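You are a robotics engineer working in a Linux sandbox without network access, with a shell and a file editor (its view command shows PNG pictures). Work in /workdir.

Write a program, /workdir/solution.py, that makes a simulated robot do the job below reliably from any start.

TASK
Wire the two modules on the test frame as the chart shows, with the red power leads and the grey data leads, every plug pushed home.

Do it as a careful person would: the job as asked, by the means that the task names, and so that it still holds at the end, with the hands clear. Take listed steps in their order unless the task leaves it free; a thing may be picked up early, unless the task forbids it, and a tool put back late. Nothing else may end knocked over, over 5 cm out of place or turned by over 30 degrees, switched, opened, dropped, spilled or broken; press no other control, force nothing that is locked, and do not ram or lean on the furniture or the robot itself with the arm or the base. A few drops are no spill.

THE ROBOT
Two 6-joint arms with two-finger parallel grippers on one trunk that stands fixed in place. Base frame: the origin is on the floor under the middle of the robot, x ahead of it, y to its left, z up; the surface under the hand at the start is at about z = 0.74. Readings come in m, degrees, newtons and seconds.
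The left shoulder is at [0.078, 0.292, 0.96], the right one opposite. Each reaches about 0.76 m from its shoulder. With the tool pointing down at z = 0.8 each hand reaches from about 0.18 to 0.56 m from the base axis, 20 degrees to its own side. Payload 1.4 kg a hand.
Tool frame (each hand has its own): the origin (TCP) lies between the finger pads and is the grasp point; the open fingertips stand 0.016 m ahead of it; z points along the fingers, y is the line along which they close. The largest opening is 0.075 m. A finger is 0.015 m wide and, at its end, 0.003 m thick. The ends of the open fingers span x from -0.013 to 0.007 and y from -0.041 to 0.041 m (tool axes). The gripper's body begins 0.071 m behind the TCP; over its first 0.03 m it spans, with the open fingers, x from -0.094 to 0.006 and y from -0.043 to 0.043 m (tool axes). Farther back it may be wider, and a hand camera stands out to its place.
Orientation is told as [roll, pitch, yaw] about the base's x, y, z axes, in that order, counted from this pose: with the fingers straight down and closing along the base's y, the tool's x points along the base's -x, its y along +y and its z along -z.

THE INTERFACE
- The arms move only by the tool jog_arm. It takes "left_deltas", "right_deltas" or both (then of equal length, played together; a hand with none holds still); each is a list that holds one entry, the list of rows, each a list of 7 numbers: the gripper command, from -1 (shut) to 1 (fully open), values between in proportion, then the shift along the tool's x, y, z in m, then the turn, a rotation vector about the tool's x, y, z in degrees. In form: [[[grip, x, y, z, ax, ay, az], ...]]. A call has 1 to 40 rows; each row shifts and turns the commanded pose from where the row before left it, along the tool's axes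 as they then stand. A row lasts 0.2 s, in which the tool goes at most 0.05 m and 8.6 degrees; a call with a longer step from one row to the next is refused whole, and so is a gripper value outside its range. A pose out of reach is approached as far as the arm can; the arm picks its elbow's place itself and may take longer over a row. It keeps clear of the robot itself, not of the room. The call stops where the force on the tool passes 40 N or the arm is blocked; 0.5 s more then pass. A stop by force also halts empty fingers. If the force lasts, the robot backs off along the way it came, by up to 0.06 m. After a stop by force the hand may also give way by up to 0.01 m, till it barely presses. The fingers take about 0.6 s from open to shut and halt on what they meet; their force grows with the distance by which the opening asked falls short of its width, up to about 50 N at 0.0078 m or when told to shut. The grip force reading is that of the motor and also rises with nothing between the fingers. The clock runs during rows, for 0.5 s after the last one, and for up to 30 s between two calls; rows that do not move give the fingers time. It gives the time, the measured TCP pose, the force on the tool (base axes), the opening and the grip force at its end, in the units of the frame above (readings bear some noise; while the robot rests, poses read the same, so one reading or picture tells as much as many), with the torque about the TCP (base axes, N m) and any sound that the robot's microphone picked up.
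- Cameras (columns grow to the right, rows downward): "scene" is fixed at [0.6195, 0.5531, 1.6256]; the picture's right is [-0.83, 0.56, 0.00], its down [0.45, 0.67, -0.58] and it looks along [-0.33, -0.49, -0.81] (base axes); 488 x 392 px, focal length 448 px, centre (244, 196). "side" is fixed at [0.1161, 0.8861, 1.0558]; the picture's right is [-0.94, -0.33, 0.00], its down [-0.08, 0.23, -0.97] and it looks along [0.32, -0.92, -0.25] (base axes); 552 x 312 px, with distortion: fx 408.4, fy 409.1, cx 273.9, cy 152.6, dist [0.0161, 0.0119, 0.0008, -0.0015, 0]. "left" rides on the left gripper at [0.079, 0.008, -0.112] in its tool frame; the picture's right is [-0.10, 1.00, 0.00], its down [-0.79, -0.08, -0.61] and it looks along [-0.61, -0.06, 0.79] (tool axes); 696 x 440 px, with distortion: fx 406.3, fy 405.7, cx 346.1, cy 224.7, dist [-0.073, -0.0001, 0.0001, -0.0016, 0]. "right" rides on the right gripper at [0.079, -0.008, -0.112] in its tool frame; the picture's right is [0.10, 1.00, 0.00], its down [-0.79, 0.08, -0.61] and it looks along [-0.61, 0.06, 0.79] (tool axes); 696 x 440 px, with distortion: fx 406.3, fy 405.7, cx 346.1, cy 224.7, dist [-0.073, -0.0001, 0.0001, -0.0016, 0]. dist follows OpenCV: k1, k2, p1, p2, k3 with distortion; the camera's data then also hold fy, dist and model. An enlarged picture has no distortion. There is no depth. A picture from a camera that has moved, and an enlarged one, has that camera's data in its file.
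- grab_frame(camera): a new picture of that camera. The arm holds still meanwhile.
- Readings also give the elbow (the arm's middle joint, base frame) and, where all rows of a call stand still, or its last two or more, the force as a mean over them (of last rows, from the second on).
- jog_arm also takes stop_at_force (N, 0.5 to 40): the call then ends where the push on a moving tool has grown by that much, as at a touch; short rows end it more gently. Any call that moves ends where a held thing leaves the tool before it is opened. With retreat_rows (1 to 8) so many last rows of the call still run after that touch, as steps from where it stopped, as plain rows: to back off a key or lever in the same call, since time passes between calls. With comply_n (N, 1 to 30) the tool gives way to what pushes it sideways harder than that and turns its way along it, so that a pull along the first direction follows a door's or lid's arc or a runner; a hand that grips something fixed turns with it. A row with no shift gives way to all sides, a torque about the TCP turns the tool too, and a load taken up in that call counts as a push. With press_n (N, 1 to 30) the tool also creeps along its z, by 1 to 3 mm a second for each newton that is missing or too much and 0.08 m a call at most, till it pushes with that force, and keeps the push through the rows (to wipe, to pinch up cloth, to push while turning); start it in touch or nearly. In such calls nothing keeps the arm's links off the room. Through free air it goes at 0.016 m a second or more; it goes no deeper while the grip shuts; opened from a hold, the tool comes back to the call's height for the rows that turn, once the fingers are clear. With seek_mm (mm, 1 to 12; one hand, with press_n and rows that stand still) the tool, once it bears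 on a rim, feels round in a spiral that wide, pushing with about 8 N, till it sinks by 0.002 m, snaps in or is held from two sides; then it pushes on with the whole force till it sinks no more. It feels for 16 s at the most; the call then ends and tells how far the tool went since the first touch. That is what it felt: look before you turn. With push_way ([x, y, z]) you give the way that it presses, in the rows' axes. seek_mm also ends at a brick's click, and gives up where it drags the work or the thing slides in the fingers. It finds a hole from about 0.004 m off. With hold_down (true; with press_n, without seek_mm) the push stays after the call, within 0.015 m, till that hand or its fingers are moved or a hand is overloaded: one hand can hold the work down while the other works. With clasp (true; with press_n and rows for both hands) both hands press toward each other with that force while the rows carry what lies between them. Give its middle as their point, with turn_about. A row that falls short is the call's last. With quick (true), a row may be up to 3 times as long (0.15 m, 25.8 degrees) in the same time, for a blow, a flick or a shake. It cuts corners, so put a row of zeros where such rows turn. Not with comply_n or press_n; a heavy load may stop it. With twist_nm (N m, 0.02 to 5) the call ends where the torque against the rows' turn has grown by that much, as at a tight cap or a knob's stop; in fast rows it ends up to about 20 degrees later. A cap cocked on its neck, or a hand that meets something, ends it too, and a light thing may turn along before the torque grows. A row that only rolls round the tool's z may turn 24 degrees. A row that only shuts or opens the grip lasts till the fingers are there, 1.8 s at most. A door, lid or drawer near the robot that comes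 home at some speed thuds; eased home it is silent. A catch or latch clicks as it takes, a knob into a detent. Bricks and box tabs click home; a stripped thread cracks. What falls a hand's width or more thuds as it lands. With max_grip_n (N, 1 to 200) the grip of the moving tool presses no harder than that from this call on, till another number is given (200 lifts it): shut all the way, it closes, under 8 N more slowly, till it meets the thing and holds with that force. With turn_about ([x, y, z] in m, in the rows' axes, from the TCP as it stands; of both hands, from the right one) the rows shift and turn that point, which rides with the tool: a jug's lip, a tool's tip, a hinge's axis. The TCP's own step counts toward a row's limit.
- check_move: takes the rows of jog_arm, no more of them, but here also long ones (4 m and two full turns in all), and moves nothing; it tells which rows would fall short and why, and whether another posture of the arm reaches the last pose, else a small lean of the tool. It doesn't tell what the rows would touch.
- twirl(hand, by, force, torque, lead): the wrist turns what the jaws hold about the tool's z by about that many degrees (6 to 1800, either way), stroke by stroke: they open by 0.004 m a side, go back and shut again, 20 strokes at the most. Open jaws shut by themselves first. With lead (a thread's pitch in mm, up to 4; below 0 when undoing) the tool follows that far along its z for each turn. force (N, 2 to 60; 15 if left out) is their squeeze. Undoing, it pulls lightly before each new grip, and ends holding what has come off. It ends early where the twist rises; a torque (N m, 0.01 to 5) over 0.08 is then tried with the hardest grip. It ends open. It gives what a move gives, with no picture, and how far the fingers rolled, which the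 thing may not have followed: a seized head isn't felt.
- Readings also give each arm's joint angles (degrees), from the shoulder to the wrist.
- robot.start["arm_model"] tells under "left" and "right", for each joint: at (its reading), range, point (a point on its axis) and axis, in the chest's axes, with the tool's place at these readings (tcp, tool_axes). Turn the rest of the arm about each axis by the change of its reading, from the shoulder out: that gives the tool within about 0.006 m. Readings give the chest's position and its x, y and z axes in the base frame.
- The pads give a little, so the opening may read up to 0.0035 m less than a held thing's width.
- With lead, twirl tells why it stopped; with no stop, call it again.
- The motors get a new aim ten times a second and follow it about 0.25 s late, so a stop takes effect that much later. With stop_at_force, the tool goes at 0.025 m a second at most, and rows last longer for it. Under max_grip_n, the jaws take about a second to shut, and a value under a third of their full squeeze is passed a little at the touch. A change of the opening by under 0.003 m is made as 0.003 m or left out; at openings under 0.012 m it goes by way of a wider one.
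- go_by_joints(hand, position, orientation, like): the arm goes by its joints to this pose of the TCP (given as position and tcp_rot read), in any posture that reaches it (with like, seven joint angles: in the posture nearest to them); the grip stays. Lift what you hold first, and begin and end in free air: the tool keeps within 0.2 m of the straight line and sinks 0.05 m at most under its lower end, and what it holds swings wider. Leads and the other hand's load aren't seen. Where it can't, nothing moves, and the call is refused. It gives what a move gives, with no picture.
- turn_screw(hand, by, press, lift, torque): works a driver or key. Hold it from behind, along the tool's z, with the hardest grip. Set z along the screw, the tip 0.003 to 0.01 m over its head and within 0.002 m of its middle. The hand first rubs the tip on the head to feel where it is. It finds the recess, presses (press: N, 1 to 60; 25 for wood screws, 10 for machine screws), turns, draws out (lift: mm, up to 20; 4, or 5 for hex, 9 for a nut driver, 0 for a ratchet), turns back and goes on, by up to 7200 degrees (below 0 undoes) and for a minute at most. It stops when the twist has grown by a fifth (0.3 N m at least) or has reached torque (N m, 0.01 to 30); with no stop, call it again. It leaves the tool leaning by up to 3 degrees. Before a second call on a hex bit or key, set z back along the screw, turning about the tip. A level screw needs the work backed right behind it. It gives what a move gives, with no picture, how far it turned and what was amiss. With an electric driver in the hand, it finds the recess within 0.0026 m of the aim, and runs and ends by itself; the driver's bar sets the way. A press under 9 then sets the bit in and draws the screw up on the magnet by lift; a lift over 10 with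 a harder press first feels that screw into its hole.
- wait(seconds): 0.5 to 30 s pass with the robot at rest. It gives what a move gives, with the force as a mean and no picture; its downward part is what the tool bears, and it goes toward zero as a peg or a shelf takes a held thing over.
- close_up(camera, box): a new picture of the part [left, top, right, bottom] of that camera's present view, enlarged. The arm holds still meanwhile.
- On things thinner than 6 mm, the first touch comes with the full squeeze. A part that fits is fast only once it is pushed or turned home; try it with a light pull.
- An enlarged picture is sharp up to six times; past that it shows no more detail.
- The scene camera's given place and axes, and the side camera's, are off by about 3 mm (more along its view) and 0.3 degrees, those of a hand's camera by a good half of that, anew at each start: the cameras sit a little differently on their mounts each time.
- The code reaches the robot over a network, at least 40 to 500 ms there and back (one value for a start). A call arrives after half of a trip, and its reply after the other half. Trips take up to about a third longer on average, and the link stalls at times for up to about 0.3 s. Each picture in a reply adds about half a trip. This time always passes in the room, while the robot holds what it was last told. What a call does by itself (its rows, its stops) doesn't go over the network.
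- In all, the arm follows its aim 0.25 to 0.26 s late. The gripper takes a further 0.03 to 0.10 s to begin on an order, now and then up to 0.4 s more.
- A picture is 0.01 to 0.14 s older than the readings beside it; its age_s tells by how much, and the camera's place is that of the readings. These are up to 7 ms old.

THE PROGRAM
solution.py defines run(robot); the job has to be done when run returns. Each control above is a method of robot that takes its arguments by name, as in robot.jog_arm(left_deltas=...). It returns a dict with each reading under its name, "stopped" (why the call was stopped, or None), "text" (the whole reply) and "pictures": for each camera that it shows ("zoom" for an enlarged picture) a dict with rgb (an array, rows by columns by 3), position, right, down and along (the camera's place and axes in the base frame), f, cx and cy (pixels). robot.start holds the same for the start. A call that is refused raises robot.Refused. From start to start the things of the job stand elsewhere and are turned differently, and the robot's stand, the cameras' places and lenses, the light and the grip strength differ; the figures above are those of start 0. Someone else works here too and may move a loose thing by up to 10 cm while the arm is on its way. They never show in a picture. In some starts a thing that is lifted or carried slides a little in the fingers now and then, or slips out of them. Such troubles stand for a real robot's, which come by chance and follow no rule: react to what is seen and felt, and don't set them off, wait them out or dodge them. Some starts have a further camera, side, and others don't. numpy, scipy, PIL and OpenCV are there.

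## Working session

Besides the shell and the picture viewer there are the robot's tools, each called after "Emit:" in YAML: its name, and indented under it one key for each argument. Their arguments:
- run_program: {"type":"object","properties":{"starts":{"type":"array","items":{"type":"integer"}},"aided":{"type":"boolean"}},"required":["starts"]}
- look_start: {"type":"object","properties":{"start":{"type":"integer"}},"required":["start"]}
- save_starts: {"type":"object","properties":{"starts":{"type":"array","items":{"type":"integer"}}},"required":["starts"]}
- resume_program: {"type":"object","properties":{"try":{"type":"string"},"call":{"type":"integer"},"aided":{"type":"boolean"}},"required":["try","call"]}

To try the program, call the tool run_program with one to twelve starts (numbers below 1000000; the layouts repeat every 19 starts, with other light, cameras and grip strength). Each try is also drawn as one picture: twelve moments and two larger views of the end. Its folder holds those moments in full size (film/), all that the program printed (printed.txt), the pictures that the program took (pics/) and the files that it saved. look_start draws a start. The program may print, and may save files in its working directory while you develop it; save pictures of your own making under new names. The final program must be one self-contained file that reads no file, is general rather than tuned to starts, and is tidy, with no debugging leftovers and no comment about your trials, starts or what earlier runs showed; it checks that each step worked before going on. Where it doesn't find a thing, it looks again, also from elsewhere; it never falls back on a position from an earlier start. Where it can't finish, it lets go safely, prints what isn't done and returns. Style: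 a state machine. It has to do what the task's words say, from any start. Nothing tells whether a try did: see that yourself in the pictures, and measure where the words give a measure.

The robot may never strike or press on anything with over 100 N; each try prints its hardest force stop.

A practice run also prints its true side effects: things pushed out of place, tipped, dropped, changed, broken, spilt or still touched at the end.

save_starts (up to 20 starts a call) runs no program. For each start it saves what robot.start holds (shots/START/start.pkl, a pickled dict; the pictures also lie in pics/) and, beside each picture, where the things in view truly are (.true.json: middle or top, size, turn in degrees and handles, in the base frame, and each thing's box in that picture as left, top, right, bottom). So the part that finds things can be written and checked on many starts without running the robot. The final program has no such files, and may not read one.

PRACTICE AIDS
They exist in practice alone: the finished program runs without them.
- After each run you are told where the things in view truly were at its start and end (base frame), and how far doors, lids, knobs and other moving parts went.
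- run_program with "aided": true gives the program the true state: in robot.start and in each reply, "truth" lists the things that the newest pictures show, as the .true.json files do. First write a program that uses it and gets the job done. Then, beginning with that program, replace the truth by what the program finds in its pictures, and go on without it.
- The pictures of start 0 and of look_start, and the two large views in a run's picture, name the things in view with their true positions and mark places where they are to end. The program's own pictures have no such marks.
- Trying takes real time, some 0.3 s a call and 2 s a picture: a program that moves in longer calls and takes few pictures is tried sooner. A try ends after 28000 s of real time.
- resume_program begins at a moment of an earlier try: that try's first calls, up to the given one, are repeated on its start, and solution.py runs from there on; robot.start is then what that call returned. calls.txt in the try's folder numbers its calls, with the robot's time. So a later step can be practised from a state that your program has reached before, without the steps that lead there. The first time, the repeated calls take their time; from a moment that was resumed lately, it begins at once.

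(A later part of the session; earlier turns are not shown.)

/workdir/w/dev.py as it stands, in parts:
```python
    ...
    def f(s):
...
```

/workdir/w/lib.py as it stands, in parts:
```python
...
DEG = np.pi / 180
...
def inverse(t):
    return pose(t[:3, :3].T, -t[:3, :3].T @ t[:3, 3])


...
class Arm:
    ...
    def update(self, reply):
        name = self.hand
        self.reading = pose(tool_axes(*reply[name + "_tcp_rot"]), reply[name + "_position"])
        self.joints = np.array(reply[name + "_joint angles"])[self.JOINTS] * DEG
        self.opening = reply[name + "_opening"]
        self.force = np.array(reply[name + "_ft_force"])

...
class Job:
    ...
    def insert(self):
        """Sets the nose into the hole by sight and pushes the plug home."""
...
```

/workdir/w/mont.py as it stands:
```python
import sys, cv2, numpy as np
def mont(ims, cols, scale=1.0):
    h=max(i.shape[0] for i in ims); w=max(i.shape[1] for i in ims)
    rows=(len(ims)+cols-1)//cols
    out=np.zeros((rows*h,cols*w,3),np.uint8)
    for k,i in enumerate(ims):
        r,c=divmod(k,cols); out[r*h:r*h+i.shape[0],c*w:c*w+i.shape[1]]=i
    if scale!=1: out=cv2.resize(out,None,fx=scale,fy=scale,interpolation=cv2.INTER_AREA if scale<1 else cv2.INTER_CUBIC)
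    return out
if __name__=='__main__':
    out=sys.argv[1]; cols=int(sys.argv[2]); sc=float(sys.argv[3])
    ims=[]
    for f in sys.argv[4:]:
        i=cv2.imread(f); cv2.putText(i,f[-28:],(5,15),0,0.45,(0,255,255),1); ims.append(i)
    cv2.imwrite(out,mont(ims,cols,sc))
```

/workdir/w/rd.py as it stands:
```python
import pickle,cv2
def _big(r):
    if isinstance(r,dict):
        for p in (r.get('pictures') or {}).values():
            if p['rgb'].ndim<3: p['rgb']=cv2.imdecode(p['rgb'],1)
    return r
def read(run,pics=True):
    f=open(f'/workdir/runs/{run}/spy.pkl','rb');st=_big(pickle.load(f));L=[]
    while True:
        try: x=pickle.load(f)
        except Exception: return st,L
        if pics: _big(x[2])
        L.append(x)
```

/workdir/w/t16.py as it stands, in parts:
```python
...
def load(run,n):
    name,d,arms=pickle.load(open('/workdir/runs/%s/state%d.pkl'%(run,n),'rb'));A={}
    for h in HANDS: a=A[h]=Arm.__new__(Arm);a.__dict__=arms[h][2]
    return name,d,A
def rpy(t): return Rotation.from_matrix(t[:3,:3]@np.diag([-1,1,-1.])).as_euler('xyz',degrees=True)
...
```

```bash
cd /workdir; cp -r src w/src_045; sed -n '/\[295\] unplug/,/\[310\]/p' runs/045_start0/log.txt | cut -c1-150; cat > w/j.py <<'E'
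import sys;sys.path.insert(0,'/workdir/w')
from t16 import *
run,a,b=sys.argv[1],int(sys.argv[2]),int(sys.argv[3])
import glob
ns=sorted(int(f.split('state')[1][:-4]) for f in glob.glob('/workdir/runs/%s/state*.pkl'%run));n0=max(n for n in ns if n<=a);_,d,A=load(run,n0);F=d['frame']
st,L=read(run,False);off=int(sys.argv[4]) if len(sys.argv)>4 else 0
for i in range(a,b+1):
    n,k,r=L[i-1-off]
    if n=='jog_arm' and isinstance(r,dict):
        h='left' if 'left_deltas' in k else 'right';arm=A[h];arm.update(r);T=inverse(F)@arm.tool
        print(i,h[0],len(k[h+'_deltas'][0]),T[:3,3]*1e3,rpy(T),'F',arm.force,'%.1f'%(arm.opening*1e3),'elb %.0f'%(arm.joints[2]/DEG),r.get('heard',''),(r['stopped'] or '')[:60])
E
python3 w/j.py 045_start0 295 304; ls runs/045_start0/v{29,30}*; python3 w/mont.py w/a.png 3 0.7 runs/045_start0/v{286,298,304,305}.jpg runs/045_start0/v{2,3}??s.jpg 2>&1 | tail -1
```

```text
[295] unplug left C
[298]   frame [ 0.1 -0.1 -0.1  1.2 -1.   0.3] 0.76 140 0.3s
[302]   jog  [-0.9 -1.7 -1.7] 19.2 pop 
[302] present right green 5 V
[303]   jog  [-5.8 18.1 -3.4] 19.0  
[304]   frame [-1.  -0.7 -1.2  6.8 -7.3 -0.8] 0.76 119 0.3s
[306]   jog  [-2.3 12.  -0.4] 19.2 pop 
[309]   plug [ 104.7 -103.2   78.2] [-87.3  83.6  93.9] 0.80 50 0.2s true p[0.9 6.1 1.8] yaw 179 tilt 7
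[309]   held lean 26.6 [-5.3  0.  11.2] open 19.2
[309] insert right green 5 V
[312]   frame [ 0.2  0.2  0.2 -1.   0.7 -0.7] 0.75 49 0.2s
[312]   miss [  0.5  -0.1   0.3  -2.3  -0.9 -11.9] [-2.9 -2.8  0.2]
[315]   frame [ 0.2  0.1  0.2 -0.9  0.9 -0.3] 0.76 49 0.2s
[315]   miss [ -0.1  -0.2  -0.2  -0.5  -0.1 -11.7] [1.7 0.6 0.2]
[316]   jog  [ 0.4 -0.4 25. ] 19.2 snap 
[318]   frame [ 0.   0.3  0.  -1.3  0.2 -1.6] 0.70 36 0.3s
[318]   miss [-0.2 -0.4 -0.3 -0.6  0.3 -0.1] [-6.4 -3.1  7.5]
[318] release right green 5 V
[320] choose right green 5 V
[320] choose right green 5 V
[320] survey right green 5 V
[323]   frame [ 0.  -0.   0.1  0.9  0.3  0.1] 0.86 191 0.2s
[323]   spots [[-36, 329], [-53, 470]] 0.5s
[324]   plug [-43.5 340.6   9.7] [ 2.7 -5.6 96.3] 0.34 36 0.8s true p[-30.5  13.4  -3.7] yaw -176 tilt 90
[324]   plug [-44.2 340.7  11.4] [ 1.8 -9.7 99.7] 0.32 34 0.1s true p[-29.8  13.3  -5.4] yaw -176 tilt 90
[325]   plug [-43.3 480.7  15.1] [  4.7   5.5 137.3] 0.19 22 1.0s FALSE
[325]   plug [-42.8 482.5  12.3] [  8.9   7.6 140.5] 0.19 22 0.2s FALSE
[327]   frame [ 0.1  0.  -0.  -0.2  0.7 -0.4] 0.86 192 0.3s
[327]   spots [[-75, 308], [-76, 350], [213, -253], [-163, 472], [233, 468], [93, 336]] 0.5s
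[328]   plug [-75.  306.9   8.4] [-175.6   -3.4   -0.2] 1.00 104 1.0s true p[ 4.   5.1 -2.4] yaw -176 tilt 90
[328]   plug [-74.9 306.9   8.1] [-175.7   -3.3   -0.1] 1.00 104 0.2s true p[ 3.9  5.1 -2.1] yaw -176 tilt 90
[329]   plug [-77.9 348.5   8.6] [-175.2   -3.2   -0.8] 0.91 104 0.9s true p[ 3.9  5.5 -2.6] yaw -176 tilt 90
[329]   plug [-77.8 348.6   8.3] [-175.3   -3.    -0.6] 0.91 104 0.1s true p[ 3.8  5.4 -2.3] yaw -176 tilt 90
[329]   pick [-74.9 306.9   8.1] others [[-78.0, 349.0]]
[330] inspect left green 5 V
[332]   plug [-72.7 307.7   7.5] [-176.    2.    0.] 0.97 107 0.8s true p[ 1.7  4.3 -1.5] yaw -176 tilt 90
[332]   plug [-72.7 307.7   7.4] [-176.    2.    0.] 0.97 107 0.2s true p[ 1.7  4.3 -1.4] yaw -176 tilt 90
[332]   grasp (0, 35, 4.5, 0) 0.0s
[332] take left green 5 V
[334]   plug [-71.9 307.4   6.8] [-176.1    0.8   -0.1] 0.96 111 0.2s true p[ 0.9  4.6 -0.8] yaw -176 tilt 90
[334]   grasp (0, 35, 4.5, 0) 0.0s
[339]   plug [-73.2 307.   26.1] [-175.6   -8.6   -2. ] 0.93 85 0.2s true p[1.2 6.  3.9] yaw -176 tilt 90
[339]   held lean 64.2 [ 2.6  0.1 21.6] open 19.0
[339] assign left green 5 V
[339] pivot left blue 5 V
[341]   frame [ 0.1 -0.   0.1  0.8  0.5 -0.1] 0.83 134 0.3s
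[355] present left blue 5 V
[357]   frame [ 0.  -0.1  0.1  0.3  0.2 -0.1] 0.84 105 0.2s
[362]   plug [99.  82.9 72.7] [ -1.8  81.3 179. ] 0.79 58 0.3s true p[-1.2  4.   2.3] yaw 179 tilt 9
[362]   held lean 16.8 [-6.3  0.3 24.1] open 18.8
[362]   plug [98.8 82.9 72.8] [ -1.8  81.2 179. ] 0.81 59 0.4s true p[-1.1  4.   2.2] yaw 179 tilt 9
[362]   held lean 16.7 [-6.2  0.3 23.9] open 18.8
[362] insert left blue 5 V
[365]   frame [ 0.  -0.1  0.   0.4 -0.  -0.4] 0.87 55 0.2s
[365]   miss [  0.2   0.3   0.   -0.1  -0.5 -11.8] [1.1 0.1 1.2]
[368]   frame [ 0.  -0.  -0.1 -0.3 -0.4 -0.3] 0.83 51 0.2s
[368]   miss [ -0.2   0.   -0.1  -0.1   0.7 -10.8] [1.4 0.2 0.9]
[371]   frame [ 0.  -0.1  0.1  0.6  0.3 -0.3] 0.83 51 0.2s
[371]   miss [ -0.    0.    0.   -0.6   0.3 -11.2] [ 6.  -3.2 -0.8]
[372]   jog  [-1.4  1.6 23.5] 18.8 snap 
[374]   frame [-0.   0.1  0.   0.  -0.  -0.8] 0.74 41 0.2s
[374]   miss [ 0.1 -0.1  0.4 -1.7  0.1  1.4] [-6.7  2.8  6.2]
[374] release left blue 5 V
[376] choose left blue 5 V
[376] survey left blue 5 V
[378]   frame [-0.  -0.  -0.1 -0.2 -0.4  0.4] 0.84 171 0.2s
[378]   spots [[41, 233], [-52, 470]] 0.4s
[379]   plug [ 37.7 232.2  11.6] [154.2  -3.4  16.9] 0.96 108 0.8s true p[ 3.2  5.7 -2.6] yaw 154 tilt 90
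[379]   plug [ 37.8 232.2  11.3] [154.2  -3.2  16.9] 0.96 108 0.2s true p[ 3.1  5.7 -2.3] yaw 154 tilt 90
[379]   pick [ 37.8 232.2  11.3] others []
[380] inspect left blue 5 V
[382]   plug [ 39.3 232.2   9.8] [153.8  -2.9  17.6] 1.00 108 0.8s true p[ 1.6  5.7 -0.8] yaw 154 tilt 90
[382]   plug [ 39.3 232.2   9.7] [153.8  -2.9  17.6] 1.00 108 0.1s true p[ 1.6  5.7 -0.7] yaw 154 tilt 90
[382]   grasp (0, 10, 3, 18) 0.1s
[382] take left blue 5 V
[384]   plug [ 39.8 232.8   9.2] [154.   -0.2  18.5] 0.92 97 0.2s true p[ 1.1  5.2 -0.2] yaw 154 tilt 90
[384]   grasp (0, 15, 3, 18) 0.1s
[389]   plug [ 41.4 231.5  31.2] [154.2   0.7  16.7] 0.95 76 0.2s true p[1.5 6.4 0.8] yaw 154 tilt 90
[389]   held lean 74.5 [ 7.5  0.1 17.4] open 18.8
[389] assign left blue 5 V
[389] pivot left A
[391]   frame [-0.   0.  -0.1 -0.2 -0.4 -0.3] 0.71 98 0.3s
[407] present left A
[409]   frame [ 0.  -0.  -0.1 -0.  -0.4  0.1] 0.81 164 0.2s
[414]   plug [ -2.  122.8  76.3] [   0.1   81.2 -178.9] 0.90 63 0.3s true p[-0.2  5.2  1.7] yaw 179 tilt 8
[414]   held lean 11.3 [-4.8  0.2 22.5] open 18.8
[414] insert left A
[417]   frame [-0.1  0.   0.1  0.8  0.3 -0.1] 0.90 44 0.2s
[417]   miss [ -0.3   0.3   0.2  -0.2   0.1 -10.6] [-0.6 -0.4  1.9]
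[418]   jog  [-0.6  0.  27. ] 18.8 snap 
[419]   jog  [ 2.4  0.3 11.4] 18.8  
[420]   frame [-0.   0.1 -0.1 -0.1  0.2 -0.7] 0.91 31 0.2s
[420]   miss [-0.5 -0.1  0.3 -0.5  0.2  0.7] [ 2.4  0.3 11.4]
[420] release left A
[422] choose left A
[422] choose left A
[422] survey left A
[425]   frame [-0.   0.   0.   0.1  0.1 -0.3] 0.82 183 0.2s
[425]   spots [[149, -177], [98, -177]] 0.5s
[426]   plug [ 154.6 -165.3    9.3] [-179.7    1.    89.7] 0.33 39 0.8s FALSE
[426]   plug [ 151.3 -166.4   12.5] [179.4   3.3  89.3] 0.34 41 0.1s FALSE
[427]   plug [ 108.4 -163.2   11.3] [176.3  10.5  82.9] 0.41 48 0.8s FALSE
[427]   plug [ 106.3 -164.5   15.4] [175.6  12.2  82.3] 0.42 49 0.1s FALSE
[429]   frame [ 0.  -0.  -0.   0.2 -0.3  0.2] 0.82 187 0.2s
[429]   spots [[-138, -194], [-120, -238], [-164, -455]] 0.5s
[430]   plug [-124.6 -193.2    4.3] [-154.4    1.     0.4] 0.91 110 0.9s true d[1.2 6.3 1.7] yaw -155 tilt 90
[430]   plug [-124.6 -193.2    4.2] [-154.3    0.7   -0.2] 0.93 112 0.1s true d[1.2 6.3 1.8] yaw -155 tilt 90
[431]   plug [-106.2 -230.8    5. ] [-153.5    0.4   -0.3] 0.89 107 0.9s true d[1.7 6.9 1. ] yaw -154 tilt 90
[431]   plug [-106.2 -230.8    5.1] [-153.5    0.3   -0.2] 0.89 107 0.1s true d[1.7 6.9 0.9] yaw -154 tilt 90
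[431]   pick [-124.6 -193.2    4.2] others [[-106.0, -231.0]]
[432] inspect right A
[434]   plug [-124.3 -192.8    5. ] [-154.6    1.7    1.1] 0.92 108 0.6s true d[0.8 5.8 1. ] yaw -155 tilt 90
[434]   plug [-124.1 -192.6    4.6] [-154.5    1.7   -0.1] 0.90 109 0.1s true d[0.7 5.6 1.4] yaw -155 tilt 90
[434]   grasp (0, 20, 4.5, 0) 0.0s
[434] take right A
[436]   plug [-125.7 -192.1    4.6] [-154.5    0.    -0.8] 0.98 114 0.3s true d[2.2 5.1 1.4] yaw -155 tilt 90
[436]   grasp (0, 15, 3, -1) 0.0s
[441]   plug [-126.  -191.3   28.7] [-154.2   -3.2   -0.6] 0.94 92 0.3s true d[2.5 5.4 1.3] yaw -155 tilt 90
[441]   held lean 78.4 [ 7.2  0.  15.2] open 25.2
[441] assign right A
[441] pivot right Y
[443]   frame [ 0.   0.2  0.1 -1.   0.7 -0.3] 0.66 82 0.3s
[459] present right Y
[461]   frame [ 0.   0.   0.1 -0.3  0.4  0. ] 0.82 168 0.2s
[466]   plug [   1.1 -120.5   72. ] [178.7  82.   -1.8] 0.91 74 0.2s true d[-0.5  6.5  2. ] yaw -180 tilt 8
[466]   held lean 30.4 [-8.6 -0.  19.1] open 25.0
[466] insert right Y
[469]   frame [0.1 0.  0.  0.1 0.  0. ] 0.87 60 0.2s
[469]   miss [ -0.1   0.   -0.   -1.8   0.6 -11.2] [-1.3 -1.5  1.1]
[470]   jog  [ 2.8  0.8 23.8] 25.0 snap 
[471]   jog  [-5.2 -3.1 13. ] 25.0  
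[472]   frame [-0.   0.2  0.2 -0.7  0.  -1.4] 0.85 44 0.2s
[472]   miss [ 0.1 -0.8  0.3 -1.3  0.3  0.5] [-5.2 -3.1 13. ]
[472] release right Y
[474] choose right Y
[474] survey right Y
[476]   frame [ 0.   0.   0.  -0.1  0.4 -0.2] 0.79 174 0.2s
[476]   spots [[-64, -220], [158, -177], [-12, -177], [98, -177]] 0.4s
[477]   plug [ -62.1 -212.7    4.6] [-130.6    0.4    0.1] 0.87 97 0.8s true d[1.7 5.7 1.4] yaw -131 tilt 90
[477]   plug [ -61.6 -212.1    4.2] [-130.5   11.4   -0.5] 0.86 96 0.1s true d[1.2 5.1 1.8] yaw -131 tilt 90
[477]   pick [ -61.6 -212.1    4.2] others []
[478] inspect right Y
[480]   plug [ -62.7 -212.5    5. ] [-130.8    1.8    0.1] 0.94 114 0.7s true d[2.3 5.5 1. ] yaw -131 tilt 90
[480]   plug [ -62.7 -212.6    5.1] [-130.8    1.7    0.1] 0.94 114 0.2s true d[2.3 5.6 0.9] yaw -131 tilt 90
[480]   grasp (0, 5, 4.5, 0) 0.0s
[480] take right Y
[482]   plug [ -63.3 -212.8    5.6] [-130.8    1.6   -0.1] 0.86 105 0.2s true d[2.8 5.9 0.4] yaw -131 tilt 90
[482]   grasp (0, 5, 4.5, 0) 0.0s
[487]   plug [ -70.1 -217.4   29.3] [-132.6   -1.5   -0.6] 0.96 102 0.2s true d[ 2.7  6.4 -0.3] yaw -133 tilt 92
[487]   held lean 87.2 [12.5  0.2 12.3] open 25.2
[487] assign right Y
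[487] pivot right green IN
[489]   frame [-0.   0.1 -0.1  0.1 -0.5 -0.3] 0.66 95 0.2s
[507] present right green IN
[509]   frame [ 0.   0.2  0.2 -1.4  1.1 -0.2] 0.69 100 0.3s
[514]   plug [ 96.9 -33.5  74.4] [-27.4  86.  153.2] 0.84 76 0.3s true d[0.8 6.4 1.6] yaw -180 tilt 5
[514]   held lean 21.0 [-1.2 -0.  17.8] open 25.0
[514] insert right green IN
[517]   frame [ 0.  -0.1 -0.1  0.4  0.1 -0.5] 0.86 44 0.2s
[517]   miss [  0.2   0.6  -0.2   0.2  -0.6 -10. ] [-5.8 -5.5  0.7]
[520]   frame [ 0.1 -0.  -0.  -0.3  0.5  0.1] 0.78 41 0.2s
[520]   miss [  0.   -0.2   0.2  -2.   -0.6 -10.1] [ 5.3  5.7 -0.8]
[523]   frame [ 0.1 -0.1  0.1 -0.3  1.1  0. ] 0.84 47 0.3s
[523]   miss [ -0.1  -0.4  -0.1  -2.2  -0.2 -12.2] [-1.7 -1.7 -0.5]
[524]   jog  [-0.4 -0.2 31.2] 25.0  
[525]   jog  [-5.2 -4.2 11.1] 25.0  
[526]   frame [-0.   0.5  0.  -1.9  0.1 -1.9] 0.84 44 0.3s
[526]   miss [ 0.1 -1.2 -0.4 -2.7  0.1 -8. ] [-5.2 -4.2 11.1]
[530]   frame [ 0.1 -0.1 -0.   0.1  0.6  0.2] 0.77 37 0.2s
[530]   miss [ 0.4  0.5  0.   1.6 -0.7 -8.5] [ 7.   5.8 -2.1]
[533]   frame [ 0.1 -0.1 -0.1  0.3  0.3  0. ] 0.78 39 0.2s
[533]   miss [-0.3 -0.2 -0.3 -0.5  0.8 -9.4] [ 3.3  2.7 -0.3]
[536]   frame [ 0.1 -0.   0.  -0.2  0.5 -0.3] 0.84 46 0.3s
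[536]   miss [  0.2  -0.2   0.3  -2.7   0.7 -12.7] [-3.6 -2.2  0.5]
[537]   jog  [-3.7 -3.4 32. ] 25.0  
[538]   jog  [-2.5 -2.  14. ] 25.0  
[539]   frame [-0.1  0.4 -0.2 -0.9 -0.6 -2.1] 0.78 41 0.2s
[539]   miss [ 0.  -0.6  0.1 -3.1  1.  -7.9] [-2.5 -2.  14. ]
[543]   frame [ 0.1  0.1  0.1 -0.6  0.8  0.1] 0.76 37 0.2s
[543]   miss [ 0.  -0.1  0.2 -0.4 -0.3 -8.7] [ 4.1  2.8 -1.4]
[544]   jog  [ 1.2  2.  24.4] 25.0 snap 
[546]   frame [ 0.   0.2  0.1 -1.4  0.5 -0.7] 0.83 36 0.2s
[546]   miss [-0.4 -0.1 -0.  -0.3  0.1 -0.1] [5.6 4.6 3.7]
[546] release right green IN
[548] choose right green IN
[548] choose right green IN
[548] finish right green IN
295 l 6 [-38.8  30.  100.6] [ 0.5 -5.3 -0.4] F [ 2.1 -2.4  0.5] 36.0 elb 97  
296 l 16 [-150.7  312.3  283.9] [ 1.6 -4.1  0.3] F [2.2 0.7 1.5] 36.0 elb 105  
297 r 26 [-36.1  76.3  76.5] [  0.1 -25.1   0.1] F [-2.3 -2.9  1.6] 36.0 elb 66  
299 r 6 [-8.5 74.5 64.1] [  0.4 -24.9  -0.3] F [-0.4 -2.2  0.9] 36.0 elb 61  
300 r 1 [-7.2 76.4 61.6] [  0.  -24.7  -0.2] F [-3.  -4.5  0.9] 36.0 elb 59  
301 r 3 [-7.4 74.8 61.2] [ -0.4 -24.9   0. ] F [1.8 3.4 1.1] 19.2 elb 60  
302 r 11 [-8.4 75.7 89.9] [  0.  -24.5  -0.3] F [-0.9 -1.7 -1.7] 19.2 elb 56 pop 
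303 r 13 [ 60.4 -36.   97.4] [ 12.  -18.5  -3.4] F [-5.8 18.1 -3.4] 19.0 elb 81  
runs/045_start0/v290.jpg
runs/045_start0/v293.jpg
runs/045_start0/v298.jpg
runs/045_start0/v304.jpg
runs/045_start0/v309.jpg
AttributeError: 'NoneType' object has no attribute 'shape'
```

View /workdir/w/a.png

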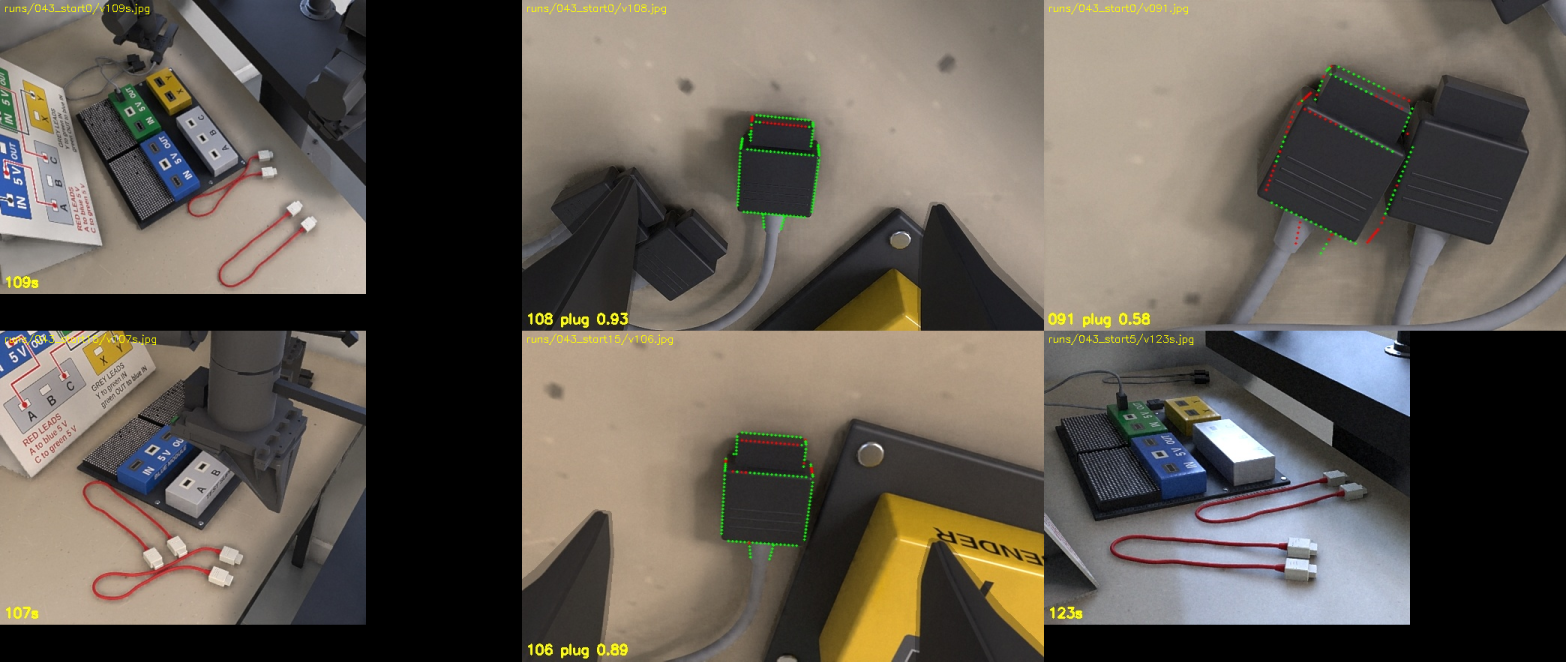

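```bash
cd /workdir; ls; wc -l src/*; cat src/10_base.py src/20_shapes.py src/30_view.py
```

```text
pics
runs
shots
solution.py
src
start0
w
   88 src/10_base.py
  190 src/20_shapes.py
  181 src/30_view.py
  136 src/40_arm.py
   91 src/50_rig.py
   68 src/60_sight.py
  296 src/70_plugs.py
   48 src/80_find.py
  432 src/90_job.py
 1530 total
import functools
import itertools

import cv2
import numpy as np
from scipy.spatial.transform import Rotation

MM = 1e-3
DEG = np.pi / 180
X, Y, Z = np.eye(3)
TABLE_Z = 0.74
HANDS = ("left", "right")
SIDE = {"left": 1, "right": -1}


# ---------------------------------------------------------------- poses (4 x 4 matrices)

def skew(v):
    return np.array([[0, -v[2], v[1]], [v[2], 0, -v[0]], [-v[1], v[0], 0]])


def turn(vector):
    """Rotation matrix of a rotation vector."""
    angle = np.linalg.norm(vector)
    if angle < 1e-12:
        return np.eye(3)
    k = skew(vector / angle)
    return np.eye(3) + np.sin(angle) * k + (1 - np.cos(angle)) * k @ k


def pose(rotation=np.eye(3), place=(0, 0, 0)):
    result = np.eye(4)
    result[:3, :3], result[:3, 3] = rotation, place
    return result


def shift(x, y, z):
    return pose(place=(x, y, z))


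def inverse(t):
    return pose(t[:3, :3].T, -t[:3, :3].T @ t[:3, 3])


def apply(t, points):
    return np.asarray(points) @ t[:3, :3].T + t[:3, 3]


def from_step(step):
    """Pose of a step: a rotation vector, then a shift."""
    return pose(turn(step[:3]), step[3:])


def step_between(a, b):
    """The step from pose a to pose b, in a's axes."""
    t = inverse(a) @ b
    return np.r_[Rotation.from_matrix(t[:3, :3]).as_rotvec(), t[:3, 3]]


def gap(a, b):
    """Distance and angle between two poses."""
    step = step_between(a, b)
    return np.linalg.norm(step[3:]), np.linalg.norm(step[:3])


def adjoint(t):
    """Carries small steps from the axes of t to those that t is given in."""
    r = t[:3, :3]
    return np.block([[r, np.zeros((3, 3))], [skew(t[:3, 3]) @ r, r]])


def between(a, b, part):
    return a @ from_step(step_between(a, b) * part)


def spread(degrees, millimetres):
    """Covariance of a step with these standard deviations."""
    return np.diag(np.r_[np.ones(3) * degrees * DEG, np.ones(3) * millimetres * MM] ** 2)


def unit(vectors):
    return vectors / (np.linalg.norm(vectors, axis=-1, keepdims=True) + 1e-12)


def tool_axes(roll, pitch, yaw):
    return Rotation.from_euler("xyz", [roll, pitch, yaw], degrees=True).as_matrix() @ np.diag([-1.0, 1, -1])


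# ---------------------------------------------------------------- the things' shapes (mm)

# The test frame's axes: origin on the table under the middle of the near row of sockets,
# x towards the modules, y to the left.
BOXES = {  # x from, x to, y from, y to, top
    "supply": (-40, 22, -5, 155, 40),
    "sender": (-40, 22, -152.5, -37.5, 34),
    "blue": (60, 122, 7, 157, 36),
    "green": (60, 122, -157, -7, 36),
}
PLATE = (-57, 205, -168, 168, 6)
PANELS = (122, 198, -157, 157, 20)
SOCKETS = {  # kind, place
    "A": ("power", (0, 123, 40)),
    "B": ("power", (0, 75, 40)),
    "C": ("power", (0, 27, 40)),
    "X": ("data", (0, -69, 34)),
    "Y": ("data", (0, -121, 34)),
    "blue IN": ("data", (100, 130, 36)),
    "blue 5 V": ("power", (100, 82, 36)),
    "blue OUT": ("data", (100, 34, 36)),
    "green IN": ("data", (100, -34, 36)),
    "green 5 V": ("power", (100, -82, 36)),
    "green OUT": ("data", (100, -130, 36)),
}
# A plug's axes: origin in the middle of its body, y across its width, z along its nose.
BODY = {"power": np.array([6.5, 10, 12]), "data": np.array([6.5, 13, 12])}  # half sizes
NOSE = {"power": np.array([3.25, 7, 4]), "data": np.array([3.0, 10, 4])}
NOSE_MIDDLE = np.array([0, 0, 16])
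BODY_ROUNDING, NOSE_ROUNDING = 1.25, 0.35
BOOT_RADII, BOOT_LENGTH = (4.5, 3.0), 10


def edge_points(start, end, outward, contrast, weight, spacing):
    """Points along an edge. Columns: place (m), direction, outward normal, contrast, weight.

    The contrast is 1 where the outer side is brighter, -1 where it is darker, 0 if unknown.
    """
    start, end = np.array(start, float), np.array(end, float)
    count = max(2, round(np.linalg.norm(end - start) / spacing))
    places = start + np.outer((np.arange(count) + 0.5) / count, end - start)
    return np.c_[places * MM, np.tile([*unit(end - start), *outward, contrast, weight], (count, 1))]


def rectangle_points(x0, x1, y0, y1, z, contrast, weight, corner, spacing):
    sides = [((x0, y0 + corner), (x0, y1 - corner), -X), ((x1, y0 + corner), (x1, y1 - corner), X),
             ((x0 + corner, y0), (x1 - corner, y0), -Y), ((x0 + corner, y1), (x1 - corner, y1), Y)]
    return np.vstack([edge_points((*a, z), (*b, z), out, contrast, weight, spacing) for a, b, out in sides])


def frame_outline():
    parts = []
    for kind, (x, y, z) in SOCKETS.values():
        if kind == "power":
            parts.append(rectangle_points(x - 9.05, x + 9.05, y - 12.05, y + 12.05, z, -1, 1, 2, 4))
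            parts.append(rectangle_points(x - 3.7, x + 3.7, y - 7.6, y + 7.6, z, 1, 0.3, 1, 4))
        else:
            parts.append(rectangle_points(x - 9, x + 9, y - 15, y + 15, z, 1 if x == 0 else 0, 1, 2, 4))
            parts.append(rectangle_points(x - 3.2, x + 3.2, y - 10.3, y + 10.3, z, 1, 0.3, 1, 4))
    for x0, x1, y0, y1, z in BOXES.values():
        parts.append(rectangle_points(x0, x1 - 0.6, y0 + 0.3, y1 - 0.3, z, 0, 0.15, 4, 9))
    plate = rectangle_points(*PLATE, 1, 0.15, 4, 9)
    return np.vstack(parts + [plate[plate[:, 0] < 0.1]])


FRAME_OUTLINE = frame_outline()


def finger_outline(opening):
    """Edges of both finger tips as the hand's camera sees them, in the tool's axes."""
    corners = [((-16.8, 0.4, 5.2), (-7.7, 0.4, 15.1), -Y), ((-4.9, 0.3, 16.3), (2.1, 0.3, 16.5), -Y),
               ((5.4, 0.5, 15.0), (5.8, 2.5, 15.3), Z), ((5.0, 3.7, 12.7), (4.1, 8.5, -10.5), Y),
               ((4.8, 9.7, -14.8), (5.4, 14.2, -27.2), Y)]
    parts = []
    for side in (-1, 1):
        for a, b, outward in corners:
            ends = [(np.array(p) + (0, opening / 2 / MM, 0)) * (1, side, 1) for p in (a, b)]
            parts.append(edge_points(*ends, outward * (1, side, 1), 0, 1, 1.5))
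    return np.vstack(parts)


def hidden_by_box(eye, points, low, high):
    """For each point, whether the box lies between it and the eye."""
    sight = points - eye
    sight[np.abs(sight) < 1e-9] = 1e-9
    a, b = (low - eye) / sight, (high - eye) / sight
    enters, leaves = np.minimum(a, b).max(-1), np.maximum(a, b).min(-1)
    return (enters < leaves) & (enters < 1) & (leaves > 0)


def box_edges(middle, half, rounding, spacing):
    """Points on a rounded box's twelve edges, with their directions and their two faces' normals."""
    rows, inner = [], half - rounding
    for axis, u, v in itertools.product(range(3), (-1, 1), (-1, 1)):
        along, first, second = np.eye(3)[axis], u * np.eye(3)[axis - 1], v * np.eye(3)[axis - 2]
        count = max(2, round(2 * inner[axis] / spacing))
        for s in ((np.arange(count) + 0.5) / count * 2 - 1) * (inner[axis] - 0.4):
            rows.append([middle + s * along + (first + second) * inner, along, first, second])
    return np.array(rows)


def box_outline(edges, rounding, eye):
    """The edges of a rounded box that face the eye: place, direction, normal, and whether on its rim."""
    places, along, first, second = edges.transpose(1, 0, 2)
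    facing = [((eye - places) * face).sum(1) for face in (first, second)]
    rim = facing[0] * facing[1] <= 0
    normal = unit(np.cross(places - eye, along))
    normal *= np.sign((normal * (first + second)).sum(1) + 1e-9)[:, None]
    places = places + rounding * np.where(rim[:, None], normal, unit(first + second))
    crease = np.minimum(*facing) > 0.2 * np.linalg.norm(eye)
    return np.c_[places, along, normal, rim][rim | crease]


def boot_outline(eye):
    """The sides of the cable's boot and the far half of its foot, as box_outline gives them."""
    toward = unit(eye * (1, 1, 0))
    side, rows = np.cross(Z, toward), []
    for sign, part in itertools.product((-1, 1), np.linspace(0.1, 0.9, 7)):
        radius = BOOT_RADII[0] + part * (BOOT_RADII[1] - BOOT_RADII[0])
        rows.append([*(sign * radius * side - Z * (12 + part * BOOT_LENGTH)), *Z, *(sign * side), 1])
    if eye[2] < -0.25 * np.linalg.norm(eye):
        for angle in np.linspace(-1.1, 1.1, 7):
            outward = np.cos(angle) * toward + np.sin(angle) * side
            rows.append([*(BOOT_RADII[0] * outward - Z * 12), *np.cross(Z, outward), *outward, 1])
    return np.array(rows)


def box_corners(x0, x1, y0, y1, z0, z1):
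    return np.array(list(itertools.product((x0, x1), (y0, y1), (z0, z1))), float) * MM


class Shape:
    """A plug's shape. Edgewise, it is turned a quarter round its nose, so that y lies across its thickness."""

    def __init__(self, kind, edgewise):
        order = [1, 0, 2] if edgewise else [0, 1, 2]
        self.kind, self.edgewise = kind, edgewise
        self.body, self.nose = BODY[kind][order], NOSE[kind][order]
        self.width = 2 * self.body[1] * MM
        self.hinge = self.body * (1, 0, -1) * MM  # the corner about which it turns in a light grip
        self.body_edges = box_edges(np.zeros(3), self.body, BODY_ROUNDING, 1.3)
        self.nose_edges = box_edges(NOSE_MIDDLE, self.nose, NOSE_ROUNDING, 1.3)
        signs = box_corners(-1, 1, -1, 1, -1, 1)
        self.hulls = [signs * self.body, signs * self.nose + NOSE_MIDDLE * MM, box_corners(-4, 4, -4, 4, -22, -12)]
        self.corners = np.vstack(self.hulls[:2])
        self.skin = np.vstack([self.corners, self.body_edges[::4, 0] * MM])

    def outline(self, eye):
        """The plug's edges as seen from a point given in its own axes."""
        eye, body, nose = eye / MM, self.body, self.nose
        shell = box_outline(self.body_edges, BODY_ROUNDING, eye)
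        shell = shell[~hidden_by_box(eye, shell[:, :3], np.array([-4, -4, -24]), np.array([4, 4, -12.5]))]
        shell = shell[~hidden_by_box(eye, shell[:, :3], NOSE_MIDDLE - nose, NOSE_MIDDLE + nose)]
        tip = box_outline(self.nose_edges, NOSE_ROUNDING, eye)
        rest = np.vstack([tip[tip[:, 2] > 13], boot_outline(eye)])
        points = np.vstack([shell, rest[~hidden_by_box(eye, rest[:, :3], 0.3 - body, body - 0.3)]])
        return np.c_[points[:, :3] * MM, points[:, 3:9], np.zeros(len(points)), 0.25 + 0.75 * points[:, 9]]


SHAPES = {(kind, edgewise): Shape(kind, edgewise) for kind in BODY for edgewise in (False, True)}

# The hand, in the tool's axes. A finger is given by levels: z, x from, x to, thickness.
FINGER = np.array([(16, -6, 5, 3.2), (5, -16.8, 5.2, 5.7), (-10, -26, 5.5, 9), (-28, -45, 6, 15), (-53, -93, 7, 38),
                   (-72, -94, 7, 42)])
PALM, CAMERA, WRIST = (-94, 8, -85, 85, -95, -68), (52, 106, -30, 30, -140, -92), (-82, -4, -40, 40, -240, -95)


def finger_level(level, opening, side):
    z, back, front, thickness = level * MM
    return np.array([(x, side * (opening / 2 + out), z) for x in (back, front) for out in (0, thickness)])


def gripper_hulls(opening):
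    """Convex parts of the fingers and the palm."""
    return [box_corners(*PALM)] + [np.vstack([finger_level(level, opening, side) for level in pair])
                                   for side in (-1, 1) for pair in zip(FINGER, FINGER[1:])]


@functools.lru_cache
def hand_points(opening):
    """Points all over the hand, close enough together to stand for it."""
    points = []
    for z, side in itertools.product(np.arange(16, -72, -2.0), (-1, 1)):
        level = np.array([np.interp(-z, -FINGER[:, 0], column) for column in FINGER.T])
        a, b, c, d = finger_level(level, opening, side)
        points += [np.linspace(a, b, 4), np.linspace(b, d, 9), c[None]]
    for x0, x1, y0, y1, z0, z1 in (PALM, CAMERA, WRIST):
        grid = itertools.product(np.linspace(x0, x1, 7), np.linspace(y0, y1, 9), np.linspace(z0, z1, 4))
        points.append(np.array(list(grid)) * MM)
    return np.vstack(points)
# ---------------------------------------------------------------- pictures and edge fitting

def given_camera_pose(picture):
    u, _, vt = np.linalg.svd(np.array([picture["right"], picture["down"], picture["along"]], float).T)
    return pose(u @ vt, picture["position"])


def sample(image, pixels):
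    """Interpolates an image at an array of pixel places."""
    grid = (pixels - 0.5).astype(np.float32).reshape(len(pixels), -1, 2)
    values = cv2.remap(image, grid[..., 0], grid[..., 1], cv2.INTER_LINEAR, borderMode=cv2.BORDER_REPLICATE)
    return values.reshape(pixels.shape[:-1] + image.shape[2:])


class View:
    """A picture with its lens and the best known pose of its camera."""

    def __init__(self, picture, camera_pose=None):
        self.rgb = np.asarray(picture["rgb"], np.float32)
        self.height, self.width = self.rgb.shape[:2]
        self.pose = given_camera_pose(picture) if camera_pose is None else camera_pose
        self.focal = np.array([picture["f"], picture.get("fy", picture["f"])], float)
        self.centre = np.array([picture["cx"], picture["cy"]], float)
        self.distortion = np.array(picture.get("dist", np.zeros(5)), float)
        self.blocked = np.zeros((self.height, self.width), np.float32)

    @property
    def eye(self):
        return self.pose[:3, 3]

    def depth(self, points):
        return (np.asarray(points) - self.eye) @ self.pose[:3, 2]

    def project(self, points):
        local = (np.asarray(points) - self.eye) @ self.pose[:3, :3]
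        flat = local[..., :2] / np.maximum(local[..., 2:], 1e-3)
        if self.distortion.any():
            k1, k2, p1, p2, k3 = self.distortion
            x, y = flat[..., 0], flat[..., 1]
            r = np.minimum(x * x + y * y, 2.0)
            gain = 1 + r * (k1 + r * (k2 + r * k3))
            flat = np.stack([x * gain + 2 * p1 * x * y + p2 * (r + 2 * x * x),
                             y * gain + 2 * p2 * x * y + p1 * (r + 2 * y * y)], -1)
        return flat * self.focal + self.centre

    def rays(self, pixels):
        lens = np.array([[self.focal[0], 0, self.centre[0]], [0, self.focal[1], self.centre[1]], [0, 0, 1]])
        flat = cv2.undistortPoints(np.array(pixels, float).reshape(-1, 1, 2), lens, self.distortion)[:, 0]
        return unit(np.c_[flat, np.ones(len(flat))] @ self.pose[:3, :3].T)

    def shows(self, points, margin=2):
        """Which points lie in the picture and clear of what is known to block it."""
        pixels = self.project(points)
        inside = (pixels > margin).all(-1) & (pixels < (self.width - margin, self.height - margin)).all(-1)
        return inside & (self.depth(points) > 0.03) & (sample(self.blocked, pixels) < 0.5)

    def block(self, points, margin=0):
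        """Marks the convex hull of these points as not to be looked at."""
        hull = cv2.convexHull(np.clip(self.project(points), -9000, 9000).astype(np.int32))
        cv2.fillConvexPoly(self.blocked, hull, 1.0)
        if margin:
            cv2.polylines(self.blocked, [hull], True, 1.0, int(2 * margin))

    def box_round(self, points):
        """A part of the picture, of the picture's shape, that holds these points."""
        pixels, size = self.project(points), np.array([self.width, self.height])
        half = size / 2 * np.clip((np.ptp(pixels, axis=0) / size).max(), 1 / 6, 1)
        middle = np.clip((pixels.min(0) + pixels.max(0)) / 2, half, size - half)
        return [round(float(value)) for value in (*(middle - half), *(middle + half))]

    def from_above(self, low, high, z, step):
        """The picture laid on a level rectangle (rows along x), which cells it shows, and their places."""
        x, y = np.meshgrid(*(np.arange(a, b, step) for a, b in zip(low, high)), indexing="ij")
        places = np.dstack([x, y, np.full_like(x, z)])
        return sample(self.rgb, self.project(places)), self.shows(places), places

    def outline_in_picture(self, outline, where):
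        """The outline's shown points, their pixels, and their normals and tangents (per mm) there."""
        outline = outline[self.shows(apply(where, outline[:, :3]))]
        pixels = self.project(apply(where, outline[:, :3]))
        tangents = self.project(apply(where, outline[:, :3] + outline[:, 3:6] * MM)) - pixels
        outward = self.project(apply(where, outline[:, :3] + outline[:, 6:9] * MM)) - pixels
        normals = unit(tangents[:, ::-1] * (-1, 1))
        return outline, pixels, normals * np.sign((normals * outward).sum(1))[:, None], tangents

    def find_edges(self, pixels, normals, tangents, contrast, reach):
        """Offset along each normal to the likeliest edge within reach, and whether there is one."""
        offsets = np.arange(-reach - 1.5, reach + 1.51, 0.5)
        sideways = np.linspace(-0.8, 0.8, 7)
        grid = (pixels[:, None, None] + offsets[:, None, None] * normals[:, None, None]
                + sideways[:, None] * tangents[:, None, None])
        profile = sample(self.rgb, grid).mean(2)
        profile = (profile[:, :-2] + profile[:, 1:-1] + profile[:, 2:]) / 3
        slope, offsets = profile[:, 4:] - profile[:, :-4], offsets[3:-3]
        strength = np.linalg.norm(slope, axis=2) * (contrast[:, None] * slope.sum(2) >= 0)
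        peak = (strength[:, 1:-1] >= strength[:, :-2]) & (strength[:, 1:-1] > strength[:, 2:])
        score = peak * np.sqrt(strength[:, 1:-1]) * np.exp(-(offsets[1:-1] / reach) ** 2)
        rows, best = np.arange(len(pixels)), score.argmax(1) + 1
        before, top, after = (strength[rows, best + k] for k in (-1, 0, 1))
        fine = 0.25 * (before - after) / np.minimum(before - 2 * top + after, -1e-6)
        found = (score.max(1) > 0) & (top > 2.5 + 0.03 * profile[rows, best + 2].mean(1))
        return offsets[best] + np.clip(fine, -0.5, 0.5), found


class Fit:
    """The pose at which an outline lies best on a view's edges, given a start and its covariance.

    outline(eye) gives the edge points for an eye in the thing's axes. information and pull
    describe what the picture alone says about a step from that pose; support is the share
    of the shown edge that was found, and amount its weight.
    """

    def __init__(self, view, outline, start, covariance, reaches, expected=None, noise=1.0):
        expected = start if expected is None else expected
        prior = np.linalg.inv(covariance)
        self.pose, self.information, self.pull = start, np.zeros((6, 6)), np.zeros(6)
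        self.support = self.amount = 0.0
        for reach in reaches:
            points = outline(apply(inverse(self.pose), view.eye))
            if view.shows(apply(self.pose, points[:, :3])).sum() < 8:
                self.support = self.amount = 0.0
                return
            points, pixels, normals, tangents = view.outline_in_picture(points, self.pose)
            offsets, found = view.find_edges(pixels, normals, tangents, points[:, 9], reach)
            targets = pixels + offsets[:, None] * normals
            places, width = points[:, :3], max(0.7, reach / 3)
            for _ in range(3):
                pixels = view.project(apply(self.pose, places))
                errors = ((targets - pixels) * normals).sum(1)
                slopes = np.stack([((view.project(apply(self.pose, places + 1e-5 * axis)) - pixels)
                                    * normals).sum(1) / 1e-5 for axis in np.eye(3)], 1)
                jacobian = np.c_[np.cross(places, slopes), slopes]
                weights = found * points[:, 10] / (1 + (errors / width) ** 2) ** 2 / noise ** 2
                self.information = jacobian.T @ (jacobian * weights[:, None])
                self.pull = jacobian.T @ (weights * errors)
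                step = np.linalg.solve(self.information + prior,
                                       self.pull + prior @ step_between(self.pose, expected))
                self.pose = self.pose @ from_step(step)
                self.pull = self.pull - self.information @ step
            self.points, self.agrees = points, found & (np.abs(errors) < 1.3 * width)
            self.amount = (self.agrees * points[:, 10]).sum()
            self.support = self.amount / points[:, 10].sum()
        self.covariance = np.linalg.inv(self.information + prior)


def edge_maps(view, blur, margin):
    """For each of twelve directions, how much of a clean edge across it each pixel shows (0 to 1)."""
    level = cv2.GaussianBlur(np.log(view.rgb + 12), (0, 0), blur)
    grey = level.mean(2, keepdims=True)
    level = np.dstack([grey, (level - grey) * 1.5])
    gx, gy = (cv2.Sobel(level, -1, *order) * blur / 3.2 for order in ((1, 0), (0, 1)))
    xx, yy, xy = (gx * gx).sum(2), (gy * gy).sum(2), (gx * gy).sum(2)
    size = np.sqrt(xx + yy) + 1e-6
    weight = np.minimum(size / 0.25, 1) ** 0.7 * (1 - view.blocked) / size ** 2
    maps = [np.maximum(weight * ((xx - yy) * np.cos(angle) + 2 * xy * np.sin(angle) - 0.3 * size ** 2) / 0.7, 0)
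            for angle in np.arange(12) * np.pi / 6]
    return np.pad(np.array(maps, np.float32), ((0, 0), (margin, margin), (margin, margin)))


def best_slide(view, outline, candidates, reach, blur, count=1):
    """Slides the outline, at each candidate pose, over the picture; gives the best (score, pose) pairs."""
    margin, stride = int(reach) + 2, max(1, int(blur * 1.2))
    maps = edge_maps(view, blur, margin)
    line = np.arange(-(int(reach) // stride), int(reach) // stride + 1) * stride
    slides = np.stack(np.meshgrid(line, line), -1).reshape(-1, 2)
    jumps, results = slides @ (1, maps.shape[2]), []
    for where in candidates:
        points = outline(apply(inverse(where), view.eye))
        points = points[points[:, 10] > 0.2]
        if view.shows(apply(where, points[:, :3])).sum() < 8:
            continue
        points, pixels, normals, _ = view.outline_in_picture(points, where)
        thin = slice(None, None, 1 + len(points) // 200)
        weights, pixels, normals = points[thin, 10].astype(np.float32), pixels[thin], normals[thin]
        layers = np.round(np.arctan2(normals[:, 1], normals[:, 0]) * 12 / np.pi).astype(int) % 12
        at = np.ravel_multi_index((layers, *(pixels.astype(int) + margin).T[::-1]), maps.shape)
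        scores = maps.ravel()[at + jumps[:, None]] @ weights / (weights.sum() + 10)
        best = scores.argmax()
        swing = turn(np.cross(*view.rays([pixels.mean(0), pixels.mean(0) + slides[best]])))
        results.append((scores[best], pose(swing, view.eye - swing @ view.eye) @ where))
    return sorted(results, key=lambda result: -result[0])[:count]
```

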